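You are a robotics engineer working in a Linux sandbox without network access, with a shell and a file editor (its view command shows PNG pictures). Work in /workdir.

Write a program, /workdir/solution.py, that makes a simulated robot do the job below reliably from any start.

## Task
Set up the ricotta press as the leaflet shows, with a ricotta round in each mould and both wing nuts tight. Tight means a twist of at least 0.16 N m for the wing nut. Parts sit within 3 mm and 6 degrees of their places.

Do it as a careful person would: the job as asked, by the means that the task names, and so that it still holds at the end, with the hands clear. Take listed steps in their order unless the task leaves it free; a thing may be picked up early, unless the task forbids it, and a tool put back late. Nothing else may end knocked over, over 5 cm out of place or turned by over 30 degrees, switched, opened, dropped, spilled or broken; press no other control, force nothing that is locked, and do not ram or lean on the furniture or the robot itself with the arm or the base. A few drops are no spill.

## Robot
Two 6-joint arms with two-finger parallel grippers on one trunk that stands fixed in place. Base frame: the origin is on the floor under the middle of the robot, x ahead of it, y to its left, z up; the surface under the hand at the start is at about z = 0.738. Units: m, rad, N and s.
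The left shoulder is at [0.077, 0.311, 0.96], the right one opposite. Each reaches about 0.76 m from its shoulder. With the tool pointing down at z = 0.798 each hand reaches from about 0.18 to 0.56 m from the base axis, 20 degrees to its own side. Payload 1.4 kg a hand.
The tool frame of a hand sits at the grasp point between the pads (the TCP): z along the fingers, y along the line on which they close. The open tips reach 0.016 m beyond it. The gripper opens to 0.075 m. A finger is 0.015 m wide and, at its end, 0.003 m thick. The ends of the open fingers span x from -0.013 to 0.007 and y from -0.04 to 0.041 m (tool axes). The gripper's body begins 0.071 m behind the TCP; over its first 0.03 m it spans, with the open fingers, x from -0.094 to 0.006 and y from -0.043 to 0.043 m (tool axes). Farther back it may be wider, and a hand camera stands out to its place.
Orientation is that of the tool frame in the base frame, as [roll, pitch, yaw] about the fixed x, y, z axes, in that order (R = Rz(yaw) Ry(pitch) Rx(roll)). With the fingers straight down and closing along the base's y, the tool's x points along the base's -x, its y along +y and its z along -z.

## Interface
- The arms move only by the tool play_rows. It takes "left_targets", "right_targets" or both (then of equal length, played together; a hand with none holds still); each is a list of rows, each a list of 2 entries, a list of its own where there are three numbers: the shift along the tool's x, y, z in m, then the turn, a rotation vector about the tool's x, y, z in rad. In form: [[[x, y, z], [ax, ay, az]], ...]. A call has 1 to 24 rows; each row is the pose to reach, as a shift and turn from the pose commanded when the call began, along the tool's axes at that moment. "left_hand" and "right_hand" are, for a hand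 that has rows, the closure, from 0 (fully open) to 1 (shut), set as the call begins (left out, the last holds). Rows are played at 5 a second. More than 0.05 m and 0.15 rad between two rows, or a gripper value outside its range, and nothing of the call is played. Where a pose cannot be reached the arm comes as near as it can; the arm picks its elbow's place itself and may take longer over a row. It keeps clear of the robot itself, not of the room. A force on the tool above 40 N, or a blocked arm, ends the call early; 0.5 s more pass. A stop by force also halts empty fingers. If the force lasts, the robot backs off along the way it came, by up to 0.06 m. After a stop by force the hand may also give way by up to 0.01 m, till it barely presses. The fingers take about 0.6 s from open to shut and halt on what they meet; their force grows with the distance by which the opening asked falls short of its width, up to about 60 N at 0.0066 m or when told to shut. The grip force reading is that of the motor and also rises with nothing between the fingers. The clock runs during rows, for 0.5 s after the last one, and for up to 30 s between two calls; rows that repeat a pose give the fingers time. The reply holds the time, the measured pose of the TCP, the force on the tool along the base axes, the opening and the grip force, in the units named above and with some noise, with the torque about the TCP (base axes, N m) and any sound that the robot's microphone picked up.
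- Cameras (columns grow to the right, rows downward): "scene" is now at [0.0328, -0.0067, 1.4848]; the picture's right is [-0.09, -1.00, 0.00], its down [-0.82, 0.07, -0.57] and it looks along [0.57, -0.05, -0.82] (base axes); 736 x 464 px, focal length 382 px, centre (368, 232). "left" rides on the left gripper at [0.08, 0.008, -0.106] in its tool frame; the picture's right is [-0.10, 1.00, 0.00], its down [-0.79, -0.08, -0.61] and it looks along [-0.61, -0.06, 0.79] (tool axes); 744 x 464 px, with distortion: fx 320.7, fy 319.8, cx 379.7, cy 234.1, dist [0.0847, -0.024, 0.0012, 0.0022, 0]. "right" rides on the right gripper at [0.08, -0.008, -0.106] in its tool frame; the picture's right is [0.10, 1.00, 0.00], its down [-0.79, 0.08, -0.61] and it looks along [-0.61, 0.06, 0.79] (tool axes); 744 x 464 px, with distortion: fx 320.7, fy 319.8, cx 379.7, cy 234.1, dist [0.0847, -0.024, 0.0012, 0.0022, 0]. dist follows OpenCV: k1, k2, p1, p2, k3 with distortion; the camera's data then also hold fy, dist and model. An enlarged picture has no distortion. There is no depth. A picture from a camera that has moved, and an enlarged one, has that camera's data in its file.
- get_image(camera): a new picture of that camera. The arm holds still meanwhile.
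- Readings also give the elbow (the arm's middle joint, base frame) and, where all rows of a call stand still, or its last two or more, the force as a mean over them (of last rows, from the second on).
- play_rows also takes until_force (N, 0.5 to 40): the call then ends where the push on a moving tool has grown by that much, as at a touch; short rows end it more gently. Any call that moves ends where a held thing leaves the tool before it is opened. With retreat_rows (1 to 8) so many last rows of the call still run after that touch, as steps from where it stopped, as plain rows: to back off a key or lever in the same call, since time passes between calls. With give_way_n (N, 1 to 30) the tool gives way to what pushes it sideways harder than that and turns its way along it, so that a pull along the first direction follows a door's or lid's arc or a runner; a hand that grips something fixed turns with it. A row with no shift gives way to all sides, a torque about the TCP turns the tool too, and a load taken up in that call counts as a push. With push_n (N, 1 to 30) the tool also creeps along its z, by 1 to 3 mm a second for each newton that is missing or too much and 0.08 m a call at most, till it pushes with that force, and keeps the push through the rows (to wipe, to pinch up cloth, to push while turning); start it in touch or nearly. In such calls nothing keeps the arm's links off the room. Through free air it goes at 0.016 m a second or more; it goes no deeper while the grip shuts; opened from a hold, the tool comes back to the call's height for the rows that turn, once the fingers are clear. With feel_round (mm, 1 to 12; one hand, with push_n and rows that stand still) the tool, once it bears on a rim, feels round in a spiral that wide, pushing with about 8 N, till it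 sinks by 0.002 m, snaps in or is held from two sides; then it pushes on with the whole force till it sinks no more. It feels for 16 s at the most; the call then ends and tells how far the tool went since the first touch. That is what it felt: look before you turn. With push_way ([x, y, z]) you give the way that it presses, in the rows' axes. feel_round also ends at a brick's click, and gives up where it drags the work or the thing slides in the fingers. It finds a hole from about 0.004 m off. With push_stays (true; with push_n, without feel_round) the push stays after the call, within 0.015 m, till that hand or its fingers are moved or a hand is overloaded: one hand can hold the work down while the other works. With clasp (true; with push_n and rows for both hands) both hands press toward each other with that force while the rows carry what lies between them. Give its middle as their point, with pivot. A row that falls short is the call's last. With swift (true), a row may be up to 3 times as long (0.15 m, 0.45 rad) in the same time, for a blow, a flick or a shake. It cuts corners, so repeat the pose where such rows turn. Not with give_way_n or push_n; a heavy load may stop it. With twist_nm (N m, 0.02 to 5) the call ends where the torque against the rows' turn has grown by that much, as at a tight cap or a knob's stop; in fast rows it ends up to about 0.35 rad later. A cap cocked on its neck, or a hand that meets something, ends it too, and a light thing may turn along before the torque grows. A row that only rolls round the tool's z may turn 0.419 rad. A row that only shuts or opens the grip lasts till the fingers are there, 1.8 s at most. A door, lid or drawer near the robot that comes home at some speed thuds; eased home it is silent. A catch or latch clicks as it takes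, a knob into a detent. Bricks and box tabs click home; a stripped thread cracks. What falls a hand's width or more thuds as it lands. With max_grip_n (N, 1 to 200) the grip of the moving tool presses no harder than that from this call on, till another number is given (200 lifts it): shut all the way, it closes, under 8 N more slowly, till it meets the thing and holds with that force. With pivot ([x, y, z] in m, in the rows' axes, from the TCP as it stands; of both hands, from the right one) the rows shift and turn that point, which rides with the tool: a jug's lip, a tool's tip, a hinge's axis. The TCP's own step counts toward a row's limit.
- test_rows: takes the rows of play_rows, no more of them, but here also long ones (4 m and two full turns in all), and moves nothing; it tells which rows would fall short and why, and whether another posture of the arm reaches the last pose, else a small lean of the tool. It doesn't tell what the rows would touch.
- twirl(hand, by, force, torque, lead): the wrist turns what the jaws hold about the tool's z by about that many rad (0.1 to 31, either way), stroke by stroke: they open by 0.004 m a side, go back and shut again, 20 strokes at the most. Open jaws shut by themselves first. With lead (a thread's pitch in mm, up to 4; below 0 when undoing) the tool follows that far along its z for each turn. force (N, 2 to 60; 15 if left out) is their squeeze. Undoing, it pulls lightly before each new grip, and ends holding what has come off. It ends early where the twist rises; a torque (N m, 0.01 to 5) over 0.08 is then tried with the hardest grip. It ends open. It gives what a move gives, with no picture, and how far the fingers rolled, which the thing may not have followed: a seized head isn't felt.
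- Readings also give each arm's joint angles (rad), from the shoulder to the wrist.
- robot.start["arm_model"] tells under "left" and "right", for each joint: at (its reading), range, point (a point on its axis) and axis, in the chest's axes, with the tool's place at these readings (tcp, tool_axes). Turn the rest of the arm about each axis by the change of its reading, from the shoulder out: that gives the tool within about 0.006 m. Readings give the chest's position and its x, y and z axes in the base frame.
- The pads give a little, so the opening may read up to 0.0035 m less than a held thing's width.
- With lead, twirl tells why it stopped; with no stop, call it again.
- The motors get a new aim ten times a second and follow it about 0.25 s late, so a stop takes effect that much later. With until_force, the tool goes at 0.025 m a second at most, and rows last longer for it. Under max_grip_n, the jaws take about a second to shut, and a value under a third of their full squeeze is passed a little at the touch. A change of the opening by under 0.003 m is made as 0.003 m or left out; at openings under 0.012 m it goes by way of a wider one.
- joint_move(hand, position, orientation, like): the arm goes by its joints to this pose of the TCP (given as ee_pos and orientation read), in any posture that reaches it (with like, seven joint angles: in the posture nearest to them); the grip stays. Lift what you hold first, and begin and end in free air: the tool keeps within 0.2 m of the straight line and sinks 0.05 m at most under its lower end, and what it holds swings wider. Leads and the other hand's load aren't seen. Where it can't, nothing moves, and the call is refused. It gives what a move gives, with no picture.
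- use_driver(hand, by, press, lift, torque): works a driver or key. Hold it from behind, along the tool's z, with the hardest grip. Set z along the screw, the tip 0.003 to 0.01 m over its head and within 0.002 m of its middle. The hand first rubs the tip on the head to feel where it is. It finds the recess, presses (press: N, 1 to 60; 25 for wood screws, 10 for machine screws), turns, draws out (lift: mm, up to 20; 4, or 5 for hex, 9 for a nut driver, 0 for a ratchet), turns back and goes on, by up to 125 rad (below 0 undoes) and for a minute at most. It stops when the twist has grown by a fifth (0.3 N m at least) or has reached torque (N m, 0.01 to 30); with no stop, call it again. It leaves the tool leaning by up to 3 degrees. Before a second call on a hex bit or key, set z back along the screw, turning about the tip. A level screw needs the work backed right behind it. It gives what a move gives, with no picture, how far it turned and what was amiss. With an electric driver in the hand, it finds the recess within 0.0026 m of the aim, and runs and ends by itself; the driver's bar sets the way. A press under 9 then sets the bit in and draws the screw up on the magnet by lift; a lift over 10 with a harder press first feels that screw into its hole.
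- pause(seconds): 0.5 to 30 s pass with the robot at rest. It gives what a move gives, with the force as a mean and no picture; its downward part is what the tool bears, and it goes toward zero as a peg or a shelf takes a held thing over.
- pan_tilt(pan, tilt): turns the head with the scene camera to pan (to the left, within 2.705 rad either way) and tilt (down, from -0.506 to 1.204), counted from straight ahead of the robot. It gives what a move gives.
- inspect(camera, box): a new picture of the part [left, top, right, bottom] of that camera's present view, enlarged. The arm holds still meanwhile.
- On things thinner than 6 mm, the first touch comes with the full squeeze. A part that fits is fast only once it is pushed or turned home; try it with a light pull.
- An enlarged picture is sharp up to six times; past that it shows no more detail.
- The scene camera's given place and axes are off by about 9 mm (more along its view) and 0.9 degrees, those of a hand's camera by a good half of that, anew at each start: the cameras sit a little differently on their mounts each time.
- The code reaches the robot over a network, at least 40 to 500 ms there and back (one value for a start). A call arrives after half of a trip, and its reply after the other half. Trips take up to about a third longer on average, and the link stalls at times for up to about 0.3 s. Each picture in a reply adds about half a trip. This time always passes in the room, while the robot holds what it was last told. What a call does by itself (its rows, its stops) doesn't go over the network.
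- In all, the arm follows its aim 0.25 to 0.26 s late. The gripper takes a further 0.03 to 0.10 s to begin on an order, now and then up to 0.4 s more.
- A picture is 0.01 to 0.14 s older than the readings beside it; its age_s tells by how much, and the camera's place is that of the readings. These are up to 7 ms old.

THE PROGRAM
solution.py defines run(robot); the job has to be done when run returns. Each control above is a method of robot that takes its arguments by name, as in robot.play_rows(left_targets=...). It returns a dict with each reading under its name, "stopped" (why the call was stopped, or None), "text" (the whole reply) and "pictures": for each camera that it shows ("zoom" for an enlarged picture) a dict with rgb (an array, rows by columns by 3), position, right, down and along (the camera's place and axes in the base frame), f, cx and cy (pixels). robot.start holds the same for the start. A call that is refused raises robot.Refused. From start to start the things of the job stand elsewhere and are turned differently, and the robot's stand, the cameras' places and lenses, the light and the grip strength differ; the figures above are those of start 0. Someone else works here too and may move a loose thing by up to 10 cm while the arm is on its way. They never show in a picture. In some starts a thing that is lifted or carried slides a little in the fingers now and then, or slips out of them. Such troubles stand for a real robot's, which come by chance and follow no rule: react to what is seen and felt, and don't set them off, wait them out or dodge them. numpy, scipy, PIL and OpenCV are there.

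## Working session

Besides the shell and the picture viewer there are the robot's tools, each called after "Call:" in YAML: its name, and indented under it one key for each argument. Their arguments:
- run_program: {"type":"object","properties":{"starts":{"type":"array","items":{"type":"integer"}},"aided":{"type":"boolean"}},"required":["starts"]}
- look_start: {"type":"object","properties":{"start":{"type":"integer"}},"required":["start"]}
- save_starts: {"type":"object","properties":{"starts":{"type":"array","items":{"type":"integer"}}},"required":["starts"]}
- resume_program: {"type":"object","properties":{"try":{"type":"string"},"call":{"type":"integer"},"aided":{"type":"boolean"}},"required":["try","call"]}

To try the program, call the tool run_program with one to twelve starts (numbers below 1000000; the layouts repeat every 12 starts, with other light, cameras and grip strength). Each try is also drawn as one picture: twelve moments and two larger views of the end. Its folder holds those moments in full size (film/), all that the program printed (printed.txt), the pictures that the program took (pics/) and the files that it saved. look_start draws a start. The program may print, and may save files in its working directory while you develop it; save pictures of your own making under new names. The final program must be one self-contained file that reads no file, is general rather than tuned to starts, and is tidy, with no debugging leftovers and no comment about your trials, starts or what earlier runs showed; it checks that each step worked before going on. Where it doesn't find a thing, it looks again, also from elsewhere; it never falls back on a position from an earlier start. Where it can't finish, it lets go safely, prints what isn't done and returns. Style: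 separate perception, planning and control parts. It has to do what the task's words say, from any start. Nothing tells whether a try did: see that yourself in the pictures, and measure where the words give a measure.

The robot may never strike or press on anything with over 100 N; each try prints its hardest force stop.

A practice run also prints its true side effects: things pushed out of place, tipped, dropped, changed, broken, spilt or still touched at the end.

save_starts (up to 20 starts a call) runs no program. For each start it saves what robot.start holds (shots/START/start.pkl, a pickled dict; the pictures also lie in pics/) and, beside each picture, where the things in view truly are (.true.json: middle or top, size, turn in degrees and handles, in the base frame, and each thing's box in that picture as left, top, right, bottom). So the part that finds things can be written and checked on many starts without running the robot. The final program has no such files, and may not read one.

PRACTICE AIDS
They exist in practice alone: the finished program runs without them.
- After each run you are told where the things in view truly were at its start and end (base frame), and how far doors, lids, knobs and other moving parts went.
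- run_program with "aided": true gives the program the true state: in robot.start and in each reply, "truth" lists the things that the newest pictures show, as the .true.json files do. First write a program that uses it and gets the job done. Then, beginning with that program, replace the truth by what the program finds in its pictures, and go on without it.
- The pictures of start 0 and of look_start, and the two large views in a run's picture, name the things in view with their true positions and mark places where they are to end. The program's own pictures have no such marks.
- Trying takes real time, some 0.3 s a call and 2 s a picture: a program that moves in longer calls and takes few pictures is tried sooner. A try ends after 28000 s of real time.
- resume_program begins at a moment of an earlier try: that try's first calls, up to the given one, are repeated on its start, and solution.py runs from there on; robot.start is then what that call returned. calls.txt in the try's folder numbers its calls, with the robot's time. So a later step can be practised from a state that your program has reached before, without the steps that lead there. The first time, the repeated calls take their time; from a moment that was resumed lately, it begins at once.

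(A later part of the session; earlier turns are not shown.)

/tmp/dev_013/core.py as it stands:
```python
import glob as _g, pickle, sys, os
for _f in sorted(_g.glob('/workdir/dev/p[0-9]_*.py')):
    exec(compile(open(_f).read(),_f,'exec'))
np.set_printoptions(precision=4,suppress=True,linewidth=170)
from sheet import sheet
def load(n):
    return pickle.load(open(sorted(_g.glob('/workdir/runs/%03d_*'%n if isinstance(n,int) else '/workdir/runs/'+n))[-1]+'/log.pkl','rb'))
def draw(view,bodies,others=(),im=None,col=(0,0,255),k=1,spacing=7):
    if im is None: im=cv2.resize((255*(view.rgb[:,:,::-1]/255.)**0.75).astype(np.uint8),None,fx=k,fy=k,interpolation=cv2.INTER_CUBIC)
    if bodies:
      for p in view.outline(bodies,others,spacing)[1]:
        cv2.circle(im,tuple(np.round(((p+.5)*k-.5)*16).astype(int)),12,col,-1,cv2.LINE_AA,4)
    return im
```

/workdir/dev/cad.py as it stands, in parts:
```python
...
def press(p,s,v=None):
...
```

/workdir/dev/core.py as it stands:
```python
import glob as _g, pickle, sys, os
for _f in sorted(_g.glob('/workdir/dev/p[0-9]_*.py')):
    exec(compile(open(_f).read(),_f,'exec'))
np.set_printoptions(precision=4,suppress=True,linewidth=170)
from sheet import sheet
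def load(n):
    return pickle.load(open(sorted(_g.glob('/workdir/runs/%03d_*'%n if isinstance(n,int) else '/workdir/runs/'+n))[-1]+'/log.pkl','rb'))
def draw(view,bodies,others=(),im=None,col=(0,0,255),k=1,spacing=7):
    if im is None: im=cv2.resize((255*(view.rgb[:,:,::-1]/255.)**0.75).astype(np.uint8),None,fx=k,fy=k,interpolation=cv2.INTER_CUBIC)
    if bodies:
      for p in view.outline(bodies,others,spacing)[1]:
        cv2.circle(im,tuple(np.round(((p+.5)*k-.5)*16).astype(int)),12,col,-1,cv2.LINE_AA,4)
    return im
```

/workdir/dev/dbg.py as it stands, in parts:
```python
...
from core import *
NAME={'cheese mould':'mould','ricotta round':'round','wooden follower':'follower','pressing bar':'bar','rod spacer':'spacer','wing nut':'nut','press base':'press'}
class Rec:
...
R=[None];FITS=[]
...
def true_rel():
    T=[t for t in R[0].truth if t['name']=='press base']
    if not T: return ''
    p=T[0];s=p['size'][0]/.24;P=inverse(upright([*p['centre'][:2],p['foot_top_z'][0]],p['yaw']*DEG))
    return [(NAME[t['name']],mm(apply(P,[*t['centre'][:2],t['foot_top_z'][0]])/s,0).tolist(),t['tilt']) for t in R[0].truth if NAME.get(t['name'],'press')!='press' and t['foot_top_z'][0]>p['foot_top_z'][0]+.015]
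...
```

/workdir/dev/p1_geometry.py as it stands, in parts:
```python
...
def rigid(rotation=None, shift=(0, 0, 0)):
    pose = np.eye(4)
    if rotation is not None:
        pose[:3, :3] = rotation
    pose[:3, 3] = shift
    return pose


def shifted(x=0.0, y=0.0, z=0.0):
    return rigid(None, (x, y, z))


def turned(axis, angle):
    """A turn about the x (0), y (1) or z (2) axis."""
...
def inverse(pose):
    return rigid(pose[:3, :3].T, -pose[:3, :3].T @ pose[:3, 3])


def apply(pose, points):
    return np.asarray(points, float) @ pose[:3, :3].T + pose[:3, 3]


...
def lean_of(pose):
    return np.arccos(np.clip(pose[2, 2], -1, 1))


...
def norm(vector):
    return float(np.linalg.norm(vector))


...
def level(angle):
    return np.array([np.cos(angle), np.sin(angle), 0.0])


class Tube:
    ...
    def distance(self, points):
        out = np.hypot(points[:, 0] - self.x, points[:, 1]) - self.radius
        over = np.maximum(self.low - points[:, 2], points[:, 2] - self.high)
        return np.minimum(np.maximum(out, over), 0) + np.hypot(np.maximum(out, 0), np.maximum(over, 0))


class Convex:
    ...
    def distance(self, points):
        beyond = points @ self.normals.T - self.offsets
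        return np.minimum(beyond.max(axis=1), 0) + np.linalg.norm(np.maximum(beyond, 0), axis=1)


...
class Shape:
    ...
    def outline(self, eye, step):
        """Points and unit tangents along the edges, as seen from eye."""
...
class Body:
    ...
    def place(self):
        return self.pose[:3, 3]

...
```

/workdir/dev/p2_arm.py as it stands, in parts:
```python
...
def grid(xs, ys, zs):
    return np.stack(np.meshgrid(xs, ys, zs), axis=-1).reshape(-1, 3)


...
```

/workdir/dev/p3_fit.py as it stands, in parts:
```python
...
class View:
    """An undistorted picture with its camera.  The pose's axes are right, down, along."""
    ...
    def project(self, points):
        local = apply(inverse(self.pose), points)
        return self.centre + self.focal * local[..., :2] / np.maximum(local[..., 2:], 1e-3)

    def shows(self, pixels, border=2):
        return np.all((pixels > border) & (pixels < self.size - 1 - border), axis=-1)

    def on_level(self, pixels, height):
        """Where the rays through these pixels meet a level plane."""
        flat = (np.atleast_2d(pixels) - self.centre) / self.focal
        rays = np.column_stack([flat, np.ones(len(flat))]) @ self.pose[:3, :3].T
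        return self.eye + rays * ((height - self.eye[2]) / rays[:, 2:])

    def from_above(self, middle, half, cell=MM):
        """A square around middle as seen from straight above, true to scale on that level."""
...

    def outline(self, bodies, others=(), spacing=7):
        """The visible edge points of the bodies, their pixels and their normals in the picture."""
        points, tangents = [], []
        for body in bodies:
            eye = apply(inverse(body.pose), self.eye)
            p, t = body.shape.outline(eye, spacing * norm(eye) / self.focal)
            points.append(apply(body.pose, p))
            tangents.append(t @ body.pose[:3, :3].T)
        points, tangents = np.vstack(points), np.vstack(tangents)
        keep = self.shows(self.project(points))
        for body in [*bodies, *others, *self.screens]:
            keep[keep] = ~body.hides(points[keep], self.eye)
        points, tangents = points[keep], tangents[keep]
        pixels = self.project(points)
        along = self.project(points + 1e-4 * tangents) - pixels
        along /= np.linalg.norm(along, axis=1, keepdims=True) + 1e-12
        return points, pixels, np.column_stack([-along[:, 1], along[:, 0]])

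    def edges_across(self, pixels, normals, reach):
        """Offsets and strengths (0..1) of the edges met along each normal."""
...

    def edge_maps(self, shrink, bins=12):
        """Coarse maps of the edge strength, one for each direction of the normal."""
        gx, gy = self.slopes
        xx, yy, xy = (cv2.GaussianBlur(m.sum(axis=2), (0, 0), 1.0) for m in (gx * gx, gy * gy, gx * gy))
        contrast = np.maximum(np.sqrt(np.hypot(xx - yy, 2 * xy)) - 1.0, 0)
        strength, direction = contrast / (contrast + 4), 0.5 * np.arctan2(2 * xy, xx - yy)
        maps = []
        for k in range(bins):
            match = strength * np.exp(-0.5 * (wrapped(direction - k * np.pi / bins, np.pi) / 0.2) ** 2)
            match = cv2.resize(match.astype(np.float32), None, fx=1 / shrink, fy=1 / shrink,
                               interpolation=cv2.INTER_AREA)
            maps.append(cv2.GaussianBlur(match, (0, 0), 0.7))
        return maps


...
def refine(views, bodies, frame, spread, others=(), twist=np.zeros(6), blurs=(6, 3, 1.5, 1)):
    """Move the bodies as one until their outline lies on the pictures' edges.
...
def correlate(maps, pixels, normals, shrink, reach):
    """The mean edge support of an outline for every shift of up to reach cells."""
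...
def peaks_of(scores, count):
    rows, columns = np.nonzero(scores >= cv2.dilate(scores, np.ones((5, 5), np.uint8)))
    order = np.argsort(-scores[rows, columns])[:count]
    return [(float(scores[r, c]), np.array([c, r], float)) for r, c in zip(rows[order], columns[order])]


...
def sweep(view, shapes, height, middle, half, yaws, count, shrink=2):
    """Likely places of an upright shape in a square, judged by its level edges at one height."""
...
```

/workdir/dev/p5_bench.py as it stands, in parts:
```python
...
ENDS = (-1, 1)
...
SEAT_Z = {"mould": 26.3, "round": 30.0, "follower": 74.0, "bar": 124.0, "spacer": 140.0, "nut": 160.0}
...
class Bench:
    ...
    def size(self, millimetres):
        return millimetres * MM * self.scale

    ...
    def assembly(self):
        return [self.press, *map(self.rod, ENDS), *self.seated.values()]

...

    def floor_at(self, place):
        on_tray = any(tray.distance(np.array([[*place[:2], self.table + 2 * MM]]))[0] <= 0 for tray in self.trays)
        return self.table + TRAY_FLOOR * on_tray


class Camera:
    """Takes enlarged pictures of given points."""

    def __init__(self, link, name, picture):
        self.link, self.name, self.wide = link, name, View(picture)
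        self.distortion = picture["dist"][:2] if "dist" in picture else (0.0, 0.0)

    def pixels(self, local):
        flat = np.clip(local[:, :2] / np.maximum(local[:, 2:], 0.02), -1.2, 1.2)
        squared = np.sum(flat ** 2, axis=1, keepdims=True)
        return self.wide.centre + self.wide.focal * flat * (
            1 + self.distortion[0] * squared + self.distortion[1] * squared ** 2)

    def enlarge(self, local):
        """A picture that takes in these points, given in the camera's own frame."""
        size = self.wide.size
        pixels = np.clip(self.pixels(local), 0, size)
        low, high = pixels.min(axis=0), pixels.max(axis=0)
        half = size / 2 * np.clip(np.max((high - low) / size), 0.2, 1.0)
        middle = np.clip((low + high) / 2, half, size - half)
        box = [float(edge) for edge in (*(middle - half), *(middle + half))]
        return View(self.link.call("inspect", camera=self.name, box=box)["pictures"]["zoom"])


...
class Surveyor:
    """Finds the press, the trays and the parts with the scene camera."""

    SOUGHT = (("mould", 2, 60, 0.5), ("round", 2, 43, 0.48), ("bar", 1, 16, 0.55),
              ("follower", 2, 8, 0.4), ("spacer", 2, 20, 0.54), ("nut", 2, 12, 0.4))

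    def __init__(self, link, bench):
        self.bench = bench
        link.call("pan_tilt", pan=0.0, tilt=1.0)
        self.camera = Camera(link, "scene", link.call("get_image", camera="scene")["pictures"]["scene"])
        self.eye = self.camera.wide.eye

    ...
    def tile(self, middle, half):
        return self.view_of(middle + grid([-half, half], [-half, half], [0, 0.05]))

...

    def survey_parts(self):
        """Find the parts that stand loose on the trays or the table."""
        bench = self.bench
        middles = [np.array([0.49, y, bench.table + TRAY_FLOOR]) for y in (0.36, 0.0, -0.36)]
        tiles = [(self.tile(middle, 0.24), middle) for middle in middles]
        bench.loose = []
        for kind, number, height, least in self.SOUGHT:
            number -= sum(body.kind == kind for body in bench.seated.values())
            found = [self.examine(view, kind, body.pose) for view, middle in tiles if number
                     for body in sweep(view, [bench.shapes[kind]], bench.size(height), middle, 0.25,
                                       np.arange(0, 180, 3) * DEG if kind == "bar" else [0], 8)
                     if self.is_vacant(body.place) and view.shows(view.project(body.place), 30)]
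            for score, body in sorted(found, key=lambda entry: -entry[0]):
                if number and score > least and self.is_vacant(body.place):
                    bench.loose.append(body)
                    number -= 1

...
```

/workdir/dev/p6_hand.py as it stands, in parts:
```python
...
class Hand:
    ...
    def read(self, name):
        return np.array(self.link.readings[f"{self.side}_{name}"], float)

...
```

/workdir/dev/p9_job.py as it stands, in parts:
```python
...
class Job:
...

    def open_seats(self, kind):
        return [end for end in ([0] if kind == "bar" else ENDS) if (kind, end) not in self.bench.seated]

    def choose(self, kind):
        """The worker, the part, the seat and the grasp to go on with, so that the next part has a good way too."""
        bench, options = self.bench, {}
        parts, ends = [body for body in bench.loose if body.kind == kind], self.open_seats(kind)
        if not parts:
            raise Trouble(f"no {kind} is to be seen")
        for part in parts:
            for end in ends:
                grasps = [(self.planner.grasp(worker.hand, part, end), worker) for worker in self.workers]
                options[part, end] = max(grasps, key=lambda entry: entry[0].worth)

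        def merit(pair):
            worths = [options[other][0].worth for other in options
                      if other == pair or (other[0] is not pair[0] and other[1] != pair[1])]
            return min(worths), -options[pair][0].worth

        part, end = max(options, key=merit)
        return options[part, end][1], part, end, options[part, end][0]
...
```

View /tmp/s.png

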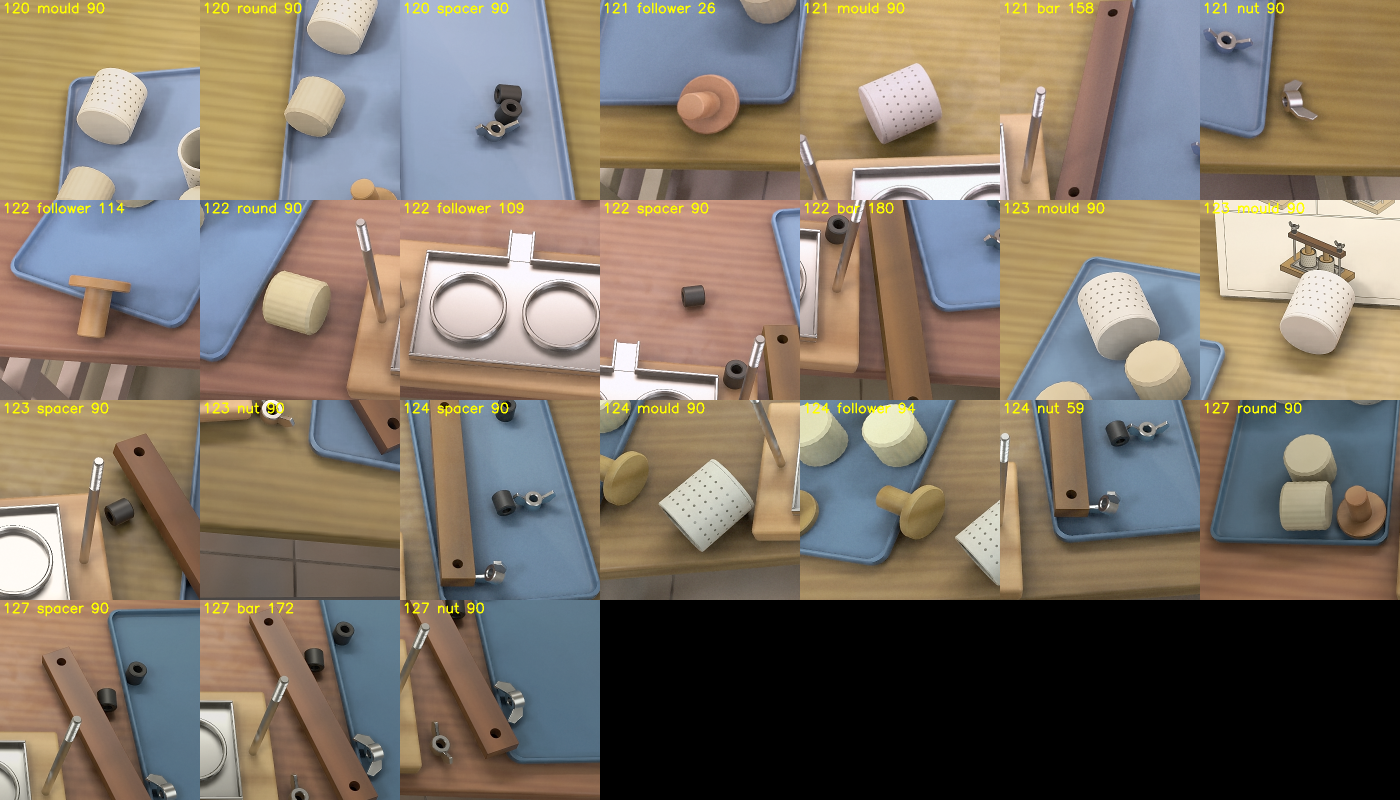

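```bash
cd /workdir
cat > /tmp/t.py <<'E'
import sys;sys.path.insert(0,'/workdir/dev')
from dbg import *
ims=[]
for n in range(12):
    s=pickle.load(open('shots/%d/start.pkl'%n,'rb'));v=View(s['pictures']['scene'])
    top=v.from_above(np.array([.5,0,.741]),.8,cell=.004);im=draw(top,[])[110:290].copy()
    for y in (-.6,-.3,0,.3,.6): cv2.drawMarker(im,tuple((top.project(np.array([.4,y,.741]))-[0,110]).astype(int)),(0,255,0),0,6)
    ims.append(im)
cv2.imwrite('/tmp/s.png',np.vstack([np.hstack(ims[i:i+3]) for i in range(0,12,3)]))
E
python3 /tmp/t.py
```

```text
(no output)
```

View /tmp/s.png

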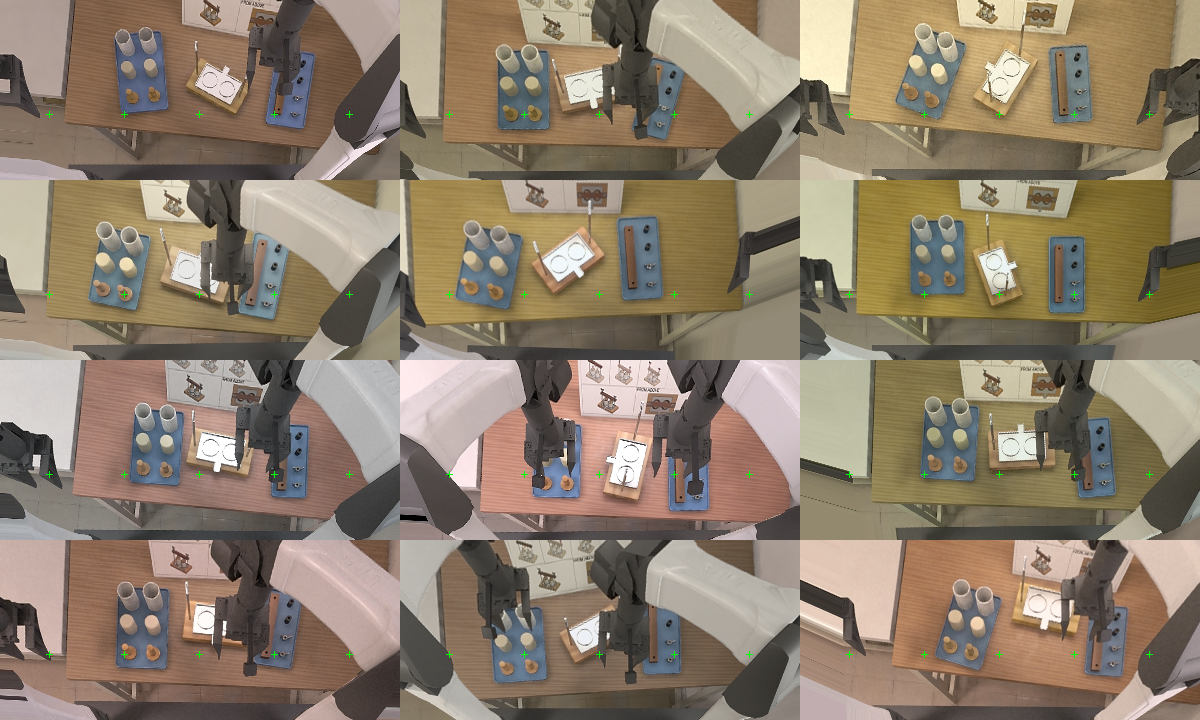

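```bash
cd /workdir; nproc; cat > /tmp/fall.py <<'E'
import sys;sys.path.insert(0,'/workdir/dev')
from dbg import *
import glob,time
from multiprocessing import Pool
cv2.setNumThreads(1)
LEANS={"mould":(12,90,180),"round":(12,90),"follower":(18,105),"bar":(12,),"spacer":(5,90),"nut":(15,)}
def resting(b,kind,place,lean,yaw=0):
    pose=turned(2,yaw)@turned(0,-lean)@shifted(z=-b.size(HEIGHT[kind])/2)
    low=apply(pose,b.shapes[kind].outline(UP,3*MM)[0])[:,2].min()
    return b.body(kind,shifted(*place[:2],b.floor_at(place)-low)@pose)
def centre(b,body): return apply(body.pose,b.size(HEIGHT[body.kind])/2*UP)
def blank(view,bodies):
    mask=np.ones(view.rgb.shape[:2],np.uint8)
    x,y=np.round(view.outline(bodies,spacing=2)[1]).astype(int).T;mask[y,x]=0
    view._slopes=[s*cv2.erode(mask,np.ones((5,5)))[...,None] for s in view.slopes]
def cands(b,view,kind,middles):
    maps=view.edge_maps(2);found=[]
    for m in middles:
        if not view.shows(view.project(m),20): continue
        here=[]
        reach=int(0.085*view.focal/norm(m-view.eye)/2)
        for lean in LEANS[kind]:
            for yaw in np.arange(0,360,4 if kind=='bar' else 15 if 45<lean<170 else 60)*DEG:
                body=resting(b,kind,m,lean*DEG,yaw);_,px,n=view.outline([body],spacing=4)
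                if len(px)<10: continue
                c=centre(b,body)
                for sc,cell in peaks_of(correlate(maps,px,n,2,reach),2):
                    here.append((sc,body.at(rigid(None,view.on_level(view.project(c)+(cell-reach)*2,c[2])[0]-c)@body.pose)))
        found+=sorted(here,key=lambda e:-e[0])[:6]
    out=[]
    for sc,body in sorted(found,key=lambda e:-e[0])[:30]:
        f=refine([view],[body],rigid(None,centre(b,body)),[.005,.005,.004,.15,.15,.15],blurs=(3,2,1.5,1.2))
        out.append((f.merit,body.at(f.motion@body.pose),sc))
    return out
def job(d):
    D=pickle.load(open(d+'/drops.pkl','rb'))[-1];b=pickle.loads(D['bench']);res=[]
    T={tuple(t['centre']):t for v,T in D['tiles'] for t in T if t['name'] in NAME}
    pr=[t for t in T.values() if t['name']=='press base'][0];off=b.press.place-(np.array([*pr['centre'][:2],pr['foot_top_z'][0]])+level(pr['yaw']*DEG+np.pi/2)*.0068)
    S=Surveyor.__new__(Surveyor);S.bench=b;tiles=iter([v for v,_ in D['tiles']]);S.tile=lambda *a:next(tiles)
    core.Surveyor.survey_parts.__closure__
    R[0]=type('x',(),dict(n=0))();os.chdir('/tmp');S.survey_parts()
    for v,_ in D['tiles']: blank(v,[*b.assembly(),*b.loose])
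    for p in b.loose:
        t=min(T.values(),key=lambda t:norm(t['centre']+off-centre(b,p)))
        if NAME[t['name']]!=p.kind or 5<t['tilt']<175 or norm(t['centre']+off-centre(b,p))>.02: res.append('%s as upright: %s is %s tilt %d d %.0f'%(d[-3:],p.kind,NAME[t['name']],t['tilt'],norm(t['centre']+off-centre(b,p))*1e3))
    for t in T.values():
        kind=NAME[t['name']];c=t['centre']+off
        if kind=='press' or c[2]<.5 or any(p.kind==kind and norm(centre(b,p)-c)<.02 for p in b.loose): continue
        t0=time.time();C=[]
        for (v,_),y in zip(D['tiles'],(.36,0,-.36)): C+=cands(b,v,kind,grid([.36,.49,.62],y+np.array([-.12,0,.12]),[b.table]))
        C.sort(key=lambda e:-e[0]);same=[u['centre']+off for u in T.values() if u['name']==t['name']]
        good=[e for e in C if norm(centre(b,e[1])-c)<.03];bad=[e for e in C if min(norm(centre(b,e[1])-u) for u in same)>.03]
        res.append('%s %-8s tilt %3d true %s false %.2f (%.2f) t %.1f'%(d[-3:],kind,t['tilt'],'%.2f (%.2f) lean %3d'%(good[0][0],good[0][2],lean_of(good[0][1].pose)/DEG) if good else None,bad[0][0],bad[0][2],time.time()-t0))
        z=[v for v,u in D['zooms'] if u['centre']==t['centre']]
        if good and z: pickle.dump((b,z[0],good[0][1],t),open('/tmp/fz_%s_%s_%d.pkl'%(d[-3:],kind,c[0]*1e3),'wb'))
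    return res
for r in Pool(6).map(job,sorted(glob.glob('/workdir/runs/018_*'))): print('\n'.join(r))
E
OMP_NUM_THREADS=1 python3 /tmp/fall.py
```

```text
2
120 as upright: spacer is spacer tilt 90 d 9
120 as upright: spacer is nut tilt 0 d 1
120 as upright: nut is spacer tilt 0 d 11
120 mould    tilt  90 true 0.84 (0.56) lean  87 false 0.79 (0.35) t 7.4
120 round    tilt  90 true 0.70 (0.38) lean  89 false 0.58 (0.32) t 5.4
120 nut      tilt   0 true None false 0.45 (0.22) t 3.0
121 as upright: nut is round tilt 0 d 242
121 follower tilt  26 true 0.60 (0.37) lean  26 false 0.66 (0.35) t 6.4
121 mould    tilt  90 true 0.67 (0.50) lean  88 false 0.72 (0.38) t 7.2
121 bar      tilt 158 true 0.69 (0.43) lean  22 false 0.50 (0.42) t 7.7
121 nut      tilt  90 true 0.38 (0.20) lean  45 false 0.51 (0.22) t 0.9
122 follower tilt 114 true 0.62 (0.36) lean 113 false 0.52 (0.28) t 6.2
122 spacer   tilt   0 true 0.45 (0.56) lean  93 false 0.74 (0.38) t 5.0
122 round    tilt  90 true 0.66 (0.47) lean  90 false 0.48 (0.37) t 4.7
122 spacer   tilt  90 true 0.65 (0.38) lean  85 false 0.74 (0.38) t 3.3
123 as upright: spacer is nut tilt 0 d 3
123 as upright: nut is mould tilt 90 d 106
123 as upright: nut is mould tilt 90 d 118
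123 mould    tilt  90 true 0.88 (0.60) lean  88 false 0.77 (0.42) t 7.7
123 mould    tilt  90 true 0.74 (0.44) lean  88 false 0.77 (0.42) t 7.0
123 spacer   tilt  90 true 0.49 (0.43) lean  93 false 0.73 (0.58) t 2.9
123 nut      tilt   0 true 0.12 (0.19) lean  11 false 0.36 (0.19) t 1.5
124 spacer   tilt  90 true 0.74 (0.43) lean  86 false 0.77 (0.46) t 5.2
124 mould    tilt  90 true 0.75 (0.37) lean  90 false 0.76 (0.35) t 7.5
124 follower tilt  94 true 0.66 (0.32) lean  93 false 0.58 (0.30) t 4.6
124 nut      tilt  59 true None false 0.36 (0.22) t 2.0
127 as upright: bar is bar tilt 172 d 12
127 as upright: nut is mould tilt 0 d 249
127 round    tilt  90 true 0.60 (0.49) lean  96 false 0.57 (0.34) t 5.6
127 spacer   tilt  90 true 0.74 (0.36) lean  88 false 0.72 (0.30) t 5.0
127 nut      tilt  90 true 0.35 (0.20) lean  22 false 0.45 (0.25) t 3.2
```

```bash
cd /workdir; cat > solution.py <<'E'
import sys,pickle; sys.path.insert(0,'/workdir/dev')
def run(robot):
    out=[]
    for y in (110,170,230):
        for x in range(70,570,110):
            out.append(robot.inspect(camera='scene',box=[x,y,x+147.2,y+92.8])['pictures']['zoom'])
    out.append(robot.get_image(camera='scene')['pictures']['scene'])
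    pickle.dump(out,open('mosaic.pkl','wb'))
E
python3 - <<'E'
import sys;sys.path.insert(0,'/workdir/dev')
from dbg import *
j=pickle.load(open('/workdir/runs/017_start108/ck_77_near.pkl','rb'))
print(j.surveyor.camera.wide.project(grid([.27,.72],[-.5,.55],[.75])))
E
```

```text
[[567.9099 308.8978]
 [518.7408 175.576 ]
 [147.6799 309.2786]
 [201.634  175.7936]]
```

```bash
cd /workdir; sed -i 's/for y in (110,170,230)/for y in (150,235)/; s/range(70,570,110)/range(90,560,135)/' solution.py; cat solution.py | head -8
```

```text
import sys,pickle; sys.path.insert(0,'/workdir/dev')
def run(robot):
    out=[]
    for y in (150,235):
        for x in range(90,560,135):
            out.append(robot.inspect(camera='scene',box=[x,y,x+147.2,y+92.8])['pictures']['zoom'])
    out.append(robot.get_image(camera='scene')['pictures']['scene'])
    pickle.dump(out,open('mosaic.pkl','wb'))
```

Call:
resume_program:
  try: "018_start120"
  call: 299

```text
start 120: the program ran to its end; ended at 602 s after 9 calls; force stops 0; side effects: none; picture: runs/019_start120/film.png
truly, at the start (base frame, m): press base middle [0.494, -0.077, 0.819], turned 61.0 degrees; cheese mould middle [0.64, 0.278, 0.77], turned -85.0 degrees; ricotta round middle [0.544, 0.269, 0.762], turned -85.0 degrees; wooden follower middle [0.448, 0.26, 0.765], turned -85.0 degrees; rod spacer middle [0.513, -0.392, 0.751], turned -99.0 degrees; cheese mould middle [0.648, 0.193, 0.77], turned -85.0 degrees; ricotta round middle [0.552, 0.184, 0.762], turned -85.0 degrees; wooden follower middle [0.455, 0.175, 0.765], turned -85.0 degrees; rod spacer middle [0.576, -0.402, 0.751], turned -99.0 degrees; pressing bar middle [0.489, -0.322, 0.75], turned -9.0 degrees; wing nut middle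 [0.445, -0.381, 0.752], turned -99.0 degrees; wing nut middle [0.381, -0.372, 0.752], turned -99.0 degrees; curd tray middle [0.548, 0.227, 0.744], turned -85.0 degrees; press bar tray middle [0.483, -0.357, 0.744], turned -99.0 degrees
truly, at the end (base frame, m): press base middle [0.396, -0.018, 0.819], turned 87.0 degrees; cheese mould middle [0.635, 0.275, 0.769], turned -101.0 degrees; ricotta round middle [0.529, 0.287, 0.765], turned -104.0 degrees; wooden follower middle [0.427, 0.223, 0.765], turned -93.0 degrees; rod spacer middle [0.467, -0.38, 0.751], turned -97.0 degrees; cheese mould middle [0.56, 0.169, 0.77], turned -120.0 degrees; ricotta round middle [0.507, 0.172, 0.762], turned -94.0 degrees; wooden follower middle [0.451, 0.162, 0.765], turned -87.0 degrees; rod spacer middle [0.486, -0.385, 0.751], turned 172.0 degrees; pressing bar middle [0.508, -0.231, 0.745], turned 8.0 degrees; wing nut middle [0.45, -0.364, 0.752], turned -84.0 degrees; wing nut middle [0.422, -0.186, 0.748], turned -56.0 degrees; press bar tray middle [0.488, -0.356, 0.744], turned -99.0 degrees
```

Call:
resume_program:
  try: "018_start121"
  call: 264

```text
start 121: the program ran to its end; ended at 491 s after 9 calls; force stops 0; side effects: rp follower on the floor; rp bar was dropped, not set down; rp curd was dropped, not set down; rp mould was dropped, not set down; picture: runs/020_start121/film.png
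truly, at the start (base frame, m): press base middle [0.501, 0.029, 0.833], turned -78.0 degrees; cheese mould middle [0.606, 0.34, 0.777], turned -90.0 degrees; ricotta round middle [0.507, 0.34, 0.768], turned -90.0 degrees; wooden follower middle [0.408, 0.34, 0.772], turned -90.0 degrees; rod spacer middle [0.499, -0.281, 0.755], turned -106.0 degrees; cheese mould middle [0.606, 0.247, 0.777], turned -90.0 degrees; ricotta round middle [0.507, 0.247, 0.768], turned -90.0 degrees; wooden follower middle [0.408, 0.247, 0.772], turned -90.0 degrees; rod spacer middle [0.563, -0.299, 0.755], turned -106.0 degrees; pressing bar middle [0.481, -0.21, 0.753], turned -16.0 degrees; wing nut middle [0.43, -0.261, 0.757], turned -106.0 degrees; wing nut middle [0.366, -0.242, 0.757], turned -106.0 degrees; curd tray middle [0.507, 0.293, 0.747], turned -90.0 degrees; press bar tray middle [0.472, -0.243, 0.747], turned -106.0 degrees
truly, at the end (base frame, m): press base middle [0.359, 0.032, 0.833], turned -88.0 degrees; cheese mould middle [0.55, 0.343, 0.777], turned -90.0 degrees; ricotta round middle [0.459, 0.228, 0.768], turned -122.0 degrees; wooden follower middle [0.336, 0.266, 0.776], turned -104.0 degrees; rod spacer middle [0.474, -0.288, 0.755], turned -95.0 degrees; cheese mould middle [0.493, 0.082, 0.772], turned 27.0 degrees; ricotta round middle [0.508, 0.248, 0.768], turned -100.0 degrees; wooden follower middle [0.838, -0.062, 0.027], turned 99.0 degrees; rod spacer middle [0.519, -0.296, 0.755], turned -65.0 degrees; pressing bar middle [0.459, -0.148, 0.755], turned -16.0 degrees; wing nut middle [0.4, -0.253, 0.757], turned -107.0 degrees; wing nut middle [0.341, -0.309, 0.75], turned -177.0 degrees; press bar tray middle [0.472, -0.243, 0.747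], turned -106.0 degrees; curd tray middle [0.507, 0.294, 0.747], turned -90.0 degrees
```

Call:
resume_program:
  try: "018_start122"
  call: 301

```text
start 122: the program ran to its end; ended at 582 s after 9 calls; force stops 0; side effects: rp follower on the floor; picture: runs/021_start122/film.png
truly, at the start (base frame, m): press base middle [0.535, -0.015, 0.839], turned 149.0 degrees; cheese mould middle [0.667, 0.278, 0.782], turned -110.0 degrees; ricotta round middle [0.573, 0.313, 0.773], turned -110.0 degrees; wooden follower middle [0.479, 0.348, 0.776], turned -110.0 degrees; rod spacer middle [0.558, -0.307, 0.76], turned -86.0 degrees; cheese mould middle [0.637, 0.197, 0.782], turned -110.0 degrees; ricotta round middle [0.543, 0.232, 0.773], turned -110.0 degrees; wooden follower middle [0.449, 0.267, 0.776], turned -110.0 degrees; rod spacer middle [0.622, -0.302, 0.76], turned -86.0 degrees; pressing bar middle [0.518, -0.242, 0.758], turned 4.0 degrees; wing nut middle [0.488, -0.312, 0.761], turned -86.0 degrees; wing nut middle [0.424, -0.316, 0.761], turned -86.0 degrees; curd tray middle [0.558, 0.273, 0.752], turned -110.0 degrees; press bar tray middle [0.521, -0.278, 0.752], turned -86.0 degrees
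truly, at the end (base frame, m): press base middle [0.403, -0.016, 0.839], turned 83.0 degrees; cheese mould middle [0.623, 0.256, 0.782], turned -113.0 degrees; ricotta round middle [0.539, 0.306, 0.773], turned -111.0 degrees; wooden follower middle [0.395, 0.316, 0.767], turned -105.0 degrees; rod spacer middle [0.439, -0.125, 0.782], turned -80.0 degrees; cheese mould middle [0.596, 0.201, 0.782], turned -115.0 degrees; ricotta round middle [0.428, 0.171, 0.772], turned 161.0 degrees; wooden follower middle [0.813, 0.002, 0.025], turned -11.0 degrees; rod spacer middle [0.549, -0.096, 0.757], turned 7.0 degrees; pressing bar middle [0.384, -0.178, 0.754], turned -1.0 degrees; wing nut middle [0.482, -0.3, 0.761], turned -80.0 degrees; wing nut middle [0.439, -0.289, 0.761], turned -74.0 degrees
```

Call:
resume_program:
  try: "018_start123"
  call: 231

```text
start 123: the program ran to its end; ended at 420 s after 9 calls; force stops 0; side effects: rp nut on the floor; rp mould was dropped, not set down; rp bar was dropped, not set down; rp mould was dropped, not set down; picture: runs/022_start123/film.png
truly, at the start (base frame, m): press base middle [0.453, 0.01, 0.836], turned 71.0 degrees; cheese mould middle [0.581, 0.341, 0.778], turned -103.0 degrees; ricotta round middle [0.491, 0.362, 0.77], turned -103.0 degrees; wooden follower middle [0.401, 0.382, 0.773], turned -103.0 degrees; rod spacer middle [0.474, -0.283, 0.757], turned -102.0 degrees; cheese mould middle [0.562, 0.254, 0.778], turned -103.0 degrees; ricotta round middle [0.471, 0.274, 0.77], turned -103.0 degrees; wooden follower middle [0.381, 0.295, 0.773], turned -103.0 degrees; rod spacer middle [0.542, -0.298, 0.757], turned -102.0 degrees; pressing bar middle [0.451,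 -0.214, 0.755], turned -12.0 degrees; wing nut middle [0.401, -0.267, 0.758], turned -102.0 degrees; wing nut middle [0.333, -0.252, 0.758], turned -102.0 degrees; curd tray middle [0.481, 0.318, 0.748], turned -103.0 degrees; press bar tray middle [0.444, -0.247, 0.748], turned -102.0 degrees
truly, at the end (base frame, m): press base middle [0.407, 0.035, 0.836], turned 93.0 degrees; cheese mould middle [0.544, 0.32, 0.777], turned -61.0 degrees; ricotta round middle [0.435, 0.348, 0.77], turned -87.0 degrees; wooden follower middle [0.385, 0.408, 0.773], turned -84.0 degrees; rod spacer middle [0.461, -0.255, 0.757], turned -101.0 degrees; cheese mould middle [0.625, 0.094, 0.773], turned -106.0 degrees; ricotta round middle [0.48, 0.271, 0.77], turned -107.0 degrees; wooden follower middle [0.355, 0.192, 0.769], turned -134.0 degrees; rod spacer middle [0.464, -0.111, 0.753], turned 27.0 degrees; pressing bar middle [0.42, -0.174, 0.762], turned 23.0 degrees; wing nut middle [0.34, -0.116, 0.754], turned -136.0 degrees; press bar tray middle [0.444, -0.247, 0.748], turned -102.0 degrees; curd tray middle [0.481, 0.318, 0.748], turned -103.0 degrees
```

Call:
resume_program:
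  try: "018_start124"
  call: 296

```text
start 124: the program ran to its end; ended at 538 s after 9 calls; force stops 0; side effects: none; picture: runs/023_start124/film.png
truly, at the start (base frame, m): press base middle [0.509, 0.125, 0.836], turned -51.0 degrees; ricotta round middle [0.49, 0.475, 0.774], turned -99.0 degrees; wooden follower middle [0.4, 0.489, 0.777], turned -99.0 degrees; rod spacer middle [0.579, -0.171, 0.762], turned -84.0 degrees; cheese mould middle [0.564, 0.367, 0.783], turned -99.0 degrees; ricotta round middle [0.475, 0.382, 0.774], turned -99.0 degrees; wooden follower middle [0.385, 0.397, 0.777], turned -99.0 degrees; rod spacer middle [0.647, -0.164, 0.762], turned -84.0 degrees; pressing bar middle [0.536, -0.107, 0.76], turned 6.0 degrees; wing nut middle [0.505, -0.178, 0.763], turned -84.0 degrees; wing nut middle [0.437, -0.185, 0.763], turned -84.0 degrees; curd tray middle [0.482, 0.428, 0.754], turned -99.0 degrees; press bar tray middle [0.539, -0.143, 0.754], turned -84.0 degrees
truly, at the end (base frame, m): press base middle [0.379, 0.075, 0.836], turned -90.0 degrees; cheese mould middle [0.542, 0.384, 0.783], turned -105.0 degrees; ricotta round middle [0.453, 0.442, 0.774], turned -101.0 degrees; wooden follower middle [0.375, 0.451, 0.778], turned -104.0 degrees; rod spacer middle [0.493, -0.15, 0.762], turned 103.0 degrees; cheese mould middle [0.341, 0.237, 0.778], turned 47.0 degrees; ricotta round middle [0.452, 0.362, 0.774], turned -104.0 degrees; wooden follower middle [0.378, 0.336, 0.772], turned -28.0 degrees; rod spacer middle [0.615, -0.165, 0.762], turned -84.0 degrees; pressing bar middle [0.515, -0.096, 0.765], turned 0.0 degrees; wing nut middle [0.498, -0.181, 0.763], turned -85.0 degrees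; wing nut middle [0.408, -0.127, 0.77], turned -93.0 degrees; curd tray middle [0.482, 0.428, 0.754], turned -99.0 degrees
```

```bash
cd /workdir; cp -r dev /tmp/dev_017; python3 - <<'E'
p='/workdir/dev/p5_bench.py';s=open(p).read()
a=s.index('    def floor_at(self, place):');b=s.index('class Camera:')
s=s[:a]+'''    def open_seats(self, kind):
        return [end for end in ([0] if kind == "bar" else ENDS) if (kind, end) not in self.seated]

    def middle(self, part):
        return apply(part.pose, self.size(HEIGHT[part.kind]) / 2 * UP)

    def floor_at(self, place):
        """The height of the table, a tray or the press's base, whichever is under place."""
        point = np.array([[*place[:2], self.table + 2 * MM]])
        if self.press.distance(point)[0] <= 0:
            return self.table + self.size(SEAT_Z["mould"])
        return self.table + TRAY_FLOOR * any(tray.distance(point)[0] <= 0 for tray in self.trays)

    def resting(self, part, place):
        """The part, turned as it is, with its middle over place and its lowest edge on the floor."""
        lowest = apply(part.pose, part.shape.outline(UP, 4 * MM)[0])[:, 2].min()
        return part.at(shifted(*(place - self.middle(part))[:2], self.floor_at(place) - lowest) @ part.pose)


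'''+s[b:]
a=s.index('    SOUGHT = ((');b=s.index('    def __init__(self, link, bench):')
s=s[:a]+s[b:]
a=s.index('    def survey_parts(self):')
s=s[:a].rstrip()+'''


class PartFinder:
    """Finds loose parts in the pictures that view_of takes: first roughly in tiles, then close up."""

    EDGE_HEIGHT = {"mould": 60, "round": 43, "bar": 16, "follower": 8, "spacer": 20, "nut": 12}
    LEAST_SCORE = {"mould": 0.5, "round": 0.4, "bar": 0.5, "follower": 0.36, "spacer": 0.45, "nut": 0.4}
    LEANS = {"mould": (0, 15, 90, 180), "round": (0, 15, 90), "bar": (0, 15), "follower": (0, 20, 105),
             "spacer": (0, 90), "nut": (0, 20)}

    def __init__(self, bench, view_of, middles):
        self.bench, self.view_of = bench, view_of
        self.tiles = [(view_of(middle + grid([-0.24, 0.24], [-0.24, 0.24], [0, 0.05])), middle) for middle in middles]

    def find(self, kind, number, fallen=False):
        """Add up to so many parts of a kind to the bench's loose ones; tells how many."""
        bench, tried, found = self.bench, [], []
        guess = self.guess_fallen if fallen else self.guess_standing
        guesses = [each for view, middle in self.tiles if number > 0 for each in guess(view, middle, kind)]
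        for _, place in sorted(guesses, key=lambda entry: -entry[0]):
            if len(tried) < number + 4 and (fallen or len(found) < number) and self.is_vacant(place, tried):
                score, part = self.identify(kind, place)
                tried.append(part)
                if score > self.LEAST_SCORE[kind] and self.is_vacant(bench.middle(part), [each for _, each in found]):
                    found.append((score, part))
        bench.loose += [part for _, part in sorted(found, key=lambda entry: -entry[0])[:number]]
        return min(number, len(found))

    def is_vacant(self, place, more=()):
        return all(body.distance(place[None])[0] > 0.004 for body in [*self.bench.assembly(), *self.bench.loose, *more])

    def fitted(self, view, part, blurs):
        """The part laid onto the picture's edges and then on the floor; with its score and the evidence for it."""
        bench, others = self.bench, [*self.bench.assembly(), *self.bench.loose]
        lean = 0.15 if 0.01 < lean_of(part.pose) < 3.1 else 0.001
        fit = refine([view], [part], rigid(None, bench.middle(part)), [0.004, 0.004, 0.003, lean, lean, 0.15],
                     others, blurs=blurs)
        part = part.at(fit.motion @ part.pose)
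        clutter = view.clutter_around(part, others)
        seen = min(1.0, 1.6 * fit.count / max(len(view.outline([part], border=-1000)[0]), 1))
        score = seen * (fit.merit - 0.5 * clutter)
        place = view.on_level(view.project(bench.middle(part)), bench.middle(bench.resting(part, bench.middle(part)))[2])[0]
        return score, (score - 0.3) * fit.count, bench.resting(part, place)

    def guess_standing(self, view, middle, kind):
        bench, guesses = self.bench, []
        yaws = np.arange(0, 180, 3) * DEG if kind == "bar" else [0]
        for body in sweep(view, [bench.shapes[kind]], bench.size(self.EDGE_HEIGHT[kind]), middle, 0.25, yaws, 8):
            for yaw in np.arange(0, 180, 15) * DEG if kind == "nut" else [0]:
                part = bench.body(kind, body.pose @ turned(2, yaw))
                if self.is_vacant(bench.middle(part)):
                    guesses.append((self.fitted(view, part, (2, 1.5, 1.2))[0], bench.middle(part)))
        return guesses

    def guess_fallen(self, view, middle, kind):
        maps = view.edge_maps(2, ignored=[*self.bench.assembly(), *self.bench.loose])
        seeds = [seed for place in middle + grid([-0.14, 0, 0.14], [-0.12, 0, 0.12], [0])
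                 for seed in self.seeds(view, maps, kind, place, 0.085)[:4]]
        fits = [self.fitted(view, part, (3, 2, 1.5, 1.2)) for part in seeds]
        return [(score, self.bench.middle(part)) for score, _, part in fits]

    def seeds(self, view, maps, kind, place, radius):
        """A part in all the ways that it may rest, each at its likeliest spot near place; the likeliest first."""
        bench, seeds = self.bench, []
        reach = int(radius * view.focal / norm(place - view.eye) / 2)
        for lean in self.LEANS[kind]:
            step = 4 if kind == "bar" else 15 if kind == "nut" or 45 < lean < 135 else 60 if lean % 180 else 360
            for yaw in np.arange(0, 360, step) * DEG:
                part = bench.resting(bench.body(kind, turned(2, yaw) @ turned(0, lean * DEG)), place)
                middle, (_, pixels, normals) = bench.middle(part), view.outline([part], spacing=4)
                if len(pixels) > 20:
                    score, cell = peaks_of(correlate(maps, pixels, normals, 2, reach), 1)[0]
                    spot = view.on_level(view.project(middle) + 2 * (cell - reach), middle[2])[0]
                    seeds.append((score, part.at(rigid(None, spot - middle) @ part.pose)))
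        return [part for _, part in sorted(seeds, key=lambda seed: -seed[0])]

    def identify(self, kind, place):
        """How well a part of this kind is seen close up at place, and how it rests there."""
        half = 0.13 if kind == "bar" else 0.05
        view = self.view_of(place + grid([-half, half], [-half, half], [0]))
        seeds = self.seeds(view, view.edge_maps(2), kind, place, 0.015)
        standing = [part for part in seeds if lean_of(part.pose) < 0.01]
        fits = [self.fitted(view, part, (4, 2, 1.5, 1.2)) for part in standing[:3] + seeds[:8]]
        score, _, part = max(fits, key=lambda fit: fit[1] * (1.25 if lean_of(fit[2].pose) < 0.01 else 1))
        return score, part
'''
open(p,'w').write(s)
p='/workdir/dev/p3_fit.py';s=open(p).read()
s=s.replace('def outline(self, bodies, others=(), spacing=7):','def outline(self, bodies, others=(), spacing=7, border=2):').replace('keep = self.shows(self.project(points))','keep = self.shows(self.project(points), border)')
s=s.replace('''    def edge_maps(self, shrink, bins=12):''','''    def clutter_around(self, body, others):
        """The support that the body's outline finds by chance, a little off its place."""
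        _, pixels, normals = self.outline([body], others, 14)
        if not len(pixels):
            return 0.0
        pixels = (pixels + grid([-7, 7], [-7, 7], [0])[:, None, :2]).reshape(-1, 2)
        offsets, strengths = self.edges_across(pixels, np.tile(normals, (4, 1)), 3)
        return float((strengths * np.exp(-0.35 * offsets ** 2)).max(axis=1).mean())

    def edge_maps(self, shrink, ignored=(), bins=12):''')
s=s.replace('''        maps = []
        for k in range(bins):''','''        for pixel in self.outline(ignored, spacing=2)[1] if ignored else ():
            cv2.circle(strength, tuple(np.round(pixel).astype(int)), 3, 0, -1)
        maps = []
        for k in range(bins):''')
open(p,'w').write(s)
E
cat > dev/falltest.py <<'E'
import sys;sys.path.insert(0,'/workdir/dev')
from dbg import *
import glob,time
from multiprocessing import Pool
cv2.setNumThreads(1)
class L:
    def __init__(s,M,tiles): s.M=[View(p) for p in M];s.tiles=tiles
    def call(s,n,camera,box):
        w=s.M[-1];k=w.size[0]/(box[2]-box[0]);f=w.focal*k;c=(w.centre-box[:2])*k
        for t in s.tiles:
            if abs(t.focal-f)<8 and norm(t.centre-c)<12: return {'pictures':{'zoom':dict(rgb=t.rgb,f=t.focal,cx=t.centre[0],cy=t.centre[1],position=w.eye,right=w.pose[:3,0],down=w.pose[:3,1],along=w.pose[:3,2])}}
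        im=np.zeros_like(w.rgb)
        for v in [w,*s.M[:-1]]:
            a=f/v.focal;A=np.array([[a,0,c[0]-a*v.centre[0]],[0,a,c[1]-a*v.centre[1]]])
            x=cv2.warpAffine(np.ascontiguousarray(v.rgb),A,tuple(w.size),flags=cv2.INTER_CUBIC,borderMode=cv2.BORDER_REPLICATE);m=cv2.warpAffine(np.ones(v.rgb.shape[:2],np.uint8),A,tuple(w.size))>0
            if v is not w and m.sum()>100: x=np.clip(x*(im[m].mean()/x[m].mean()),0,255)
            im[m]=x[m]
        return {'pictures':{'zoom':dict(rgb=im,f=f,cx=c[0],cy=c[1],position=w.eye,right=w.pose[:3,0],down=w.pose[:3,1],along=w.pose[:3,2])}}
def job(md):
    tag=md[-3:];D=pickle.load(open('/workdir/runs/018_start%s/drops.pkl'%tag,'rb'))[-1];b=pickle.loads(D['bench']);res=[]
    M=pickle.load(open(md+'/mosaic.pkl','rb'));cam=Camera(L(M,[v for v,_ in D['tiles']]),'scene',M[-1])
    T={tuple(t['centre']):t for v,T in D['tiles'] for t in T if t['name'] in NAME}
    pr=[t for t in T.values() if t['name']=='press base'][0];off=b.press.place-(np.array([*pr['centre'][:2],pr['foot_top_z'][0]])+level(pr['yaw']*DEG+np.pi/2)*.0068)
    last=[0];ims=[]
    def view_of(p): last[0]=cam.enlarge(apply(inverse(cam.wide.pose),p));return last[0]
    F=PartFinder(b,view_of,[np.array([.49,y,b.table+TRAY_FLOOR]) for y in(.36,0,-.36)]);b.loose=[];real=F.identify
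    def near(p): return min(T.values(),key=lambda t:norm(t['centre']+off-b.middle(p)))
    def ident(kind,place):
        sc,p=real(kind,place);t=near(p);d=norm(t['centre']+off-b.middle(p));ok=d<.022 and NAME[t['name']]==kind
        res.append((kind,ok,'%.2f'%sc+('(%d/%d)'%(lean_of(p.pose)/DEG,t['tilt']) if ok and (t['tilt']>2 or lean_of(p.pose)>.01) else '' if ok or d>.022 else NAME[t['name']][0])))
        if not ok and sc>.33:
            c=last[0].project(b.middle(p));im=cv2.getRectSubPix(draw(last[0],[p]),(200,200),(float(c[0]),float(c[1])));cv2.putText(im,'%s %s %.2f'%(tag,kind,sc),(3,15),0,.5,(0,255,255),1);ims.append(im)
        return sc,p
    F.identify=ident;t0=time.time()
    for fallen in (0,1):
        for kind in F.EDGE_HEIGHT: F.find(kind,len(b.open_seats(kind))-sum(p.kind==kind for p in b.loose)+(len(sys.argv)>1),fallen)
    print(tag,'t',round(time.time()-t0),'missed',[(NAME[t['name']],t['tilt']) for t in T.values() if t['centre'][2]>.5 and t is not pr and not any(near(p) is t and p.kind==NAME[t['name']] for p in b.loose)])
    return res,ims
out=Pool(2).map(job,[os.path.dirname(f) for f in sorted(glob.glob('/workdir/runs/*/mosaic.pkl'))]);res=sum((o[0] for o in out),[]);ims=sum((o[1] for o in out),[])
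for k in HEIGHT:
    for ok in (1,0): print(k,'TRUE' if ok else 'false',' '.join(sorted([r[2] for r in res if r[0]==k and r[1]==ok],reverse=True)[:14]))
if ims:
    while len(ims)%7: ims.append(ims[0]*0)
    cv2.imwrite('/tmp/s.png',np.vstack([np.hstack(ims[i:i+7]) for i in range(0,min(len(ims),21),7)]))
E
OMP_NUM_THREADS=1 python3 dev/falltest.py
```

```text
121 t 35 missed [('follower', 26), ('mould', 90), ('nut', 90)]
123 t 27 missed []
mould TRUE 0.77(88/90) 0.62 0.60 0.59 0.54 0.53 0.49(88/90) 0.49(88/90) 0.48(90/90) 0.47(90/90) 0.47(88/90) 0.47(87/90) 0.45(89/90)
mould false 0.65 0.59 0.58 0.56 0.53 0.50 0.50 0.48 0.44 0.44 0.42 0.37 0.36 0.34
round TRUE 0.73 0.72 0.71(1/0) 0.71 0.70(1/0) 0.69 0.65 0.63 0.62(90/90) 0.58(89/90)
round false 0.37f 0.33m 0.30f
follower TRUE 0.60 0.57 0.56 0.53(1/0) 0.52 0.44(111/114) 0.34(19/26) 0.34(19/26)
follower false 0.50r 0.42 0.39 0.37 0.37 0.33 0.33 0.32 0.30 0.26 0.23s 0.23 0.23 0.23
bar TRUE 0.75(2/2) 0.71(0/180) 0.71 0.68(22/158) 0.62(3/5)
bar false 
spacer TRUE 0.68 0.62 0.61 0.60 0.60 0.55(0/90) 0.53(0/90) 0.47(89/90) 0.39(82/0)
spacer false 0.77 0.65 0.55 0.54 0.53 0.52 0.47 0.47 0.46 0.43 0.39n 0.38n 0.38n 0.37n
nut TRUE 0.54 0.49 0.47 0.47 0.45 0.41 0.20(25/90)
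nut false 0.50s 0.34 0.34 0.32 0.30 0.30 0.29 0.27 0.27 0.27 0.26s 0.23 0.23 0.22
```

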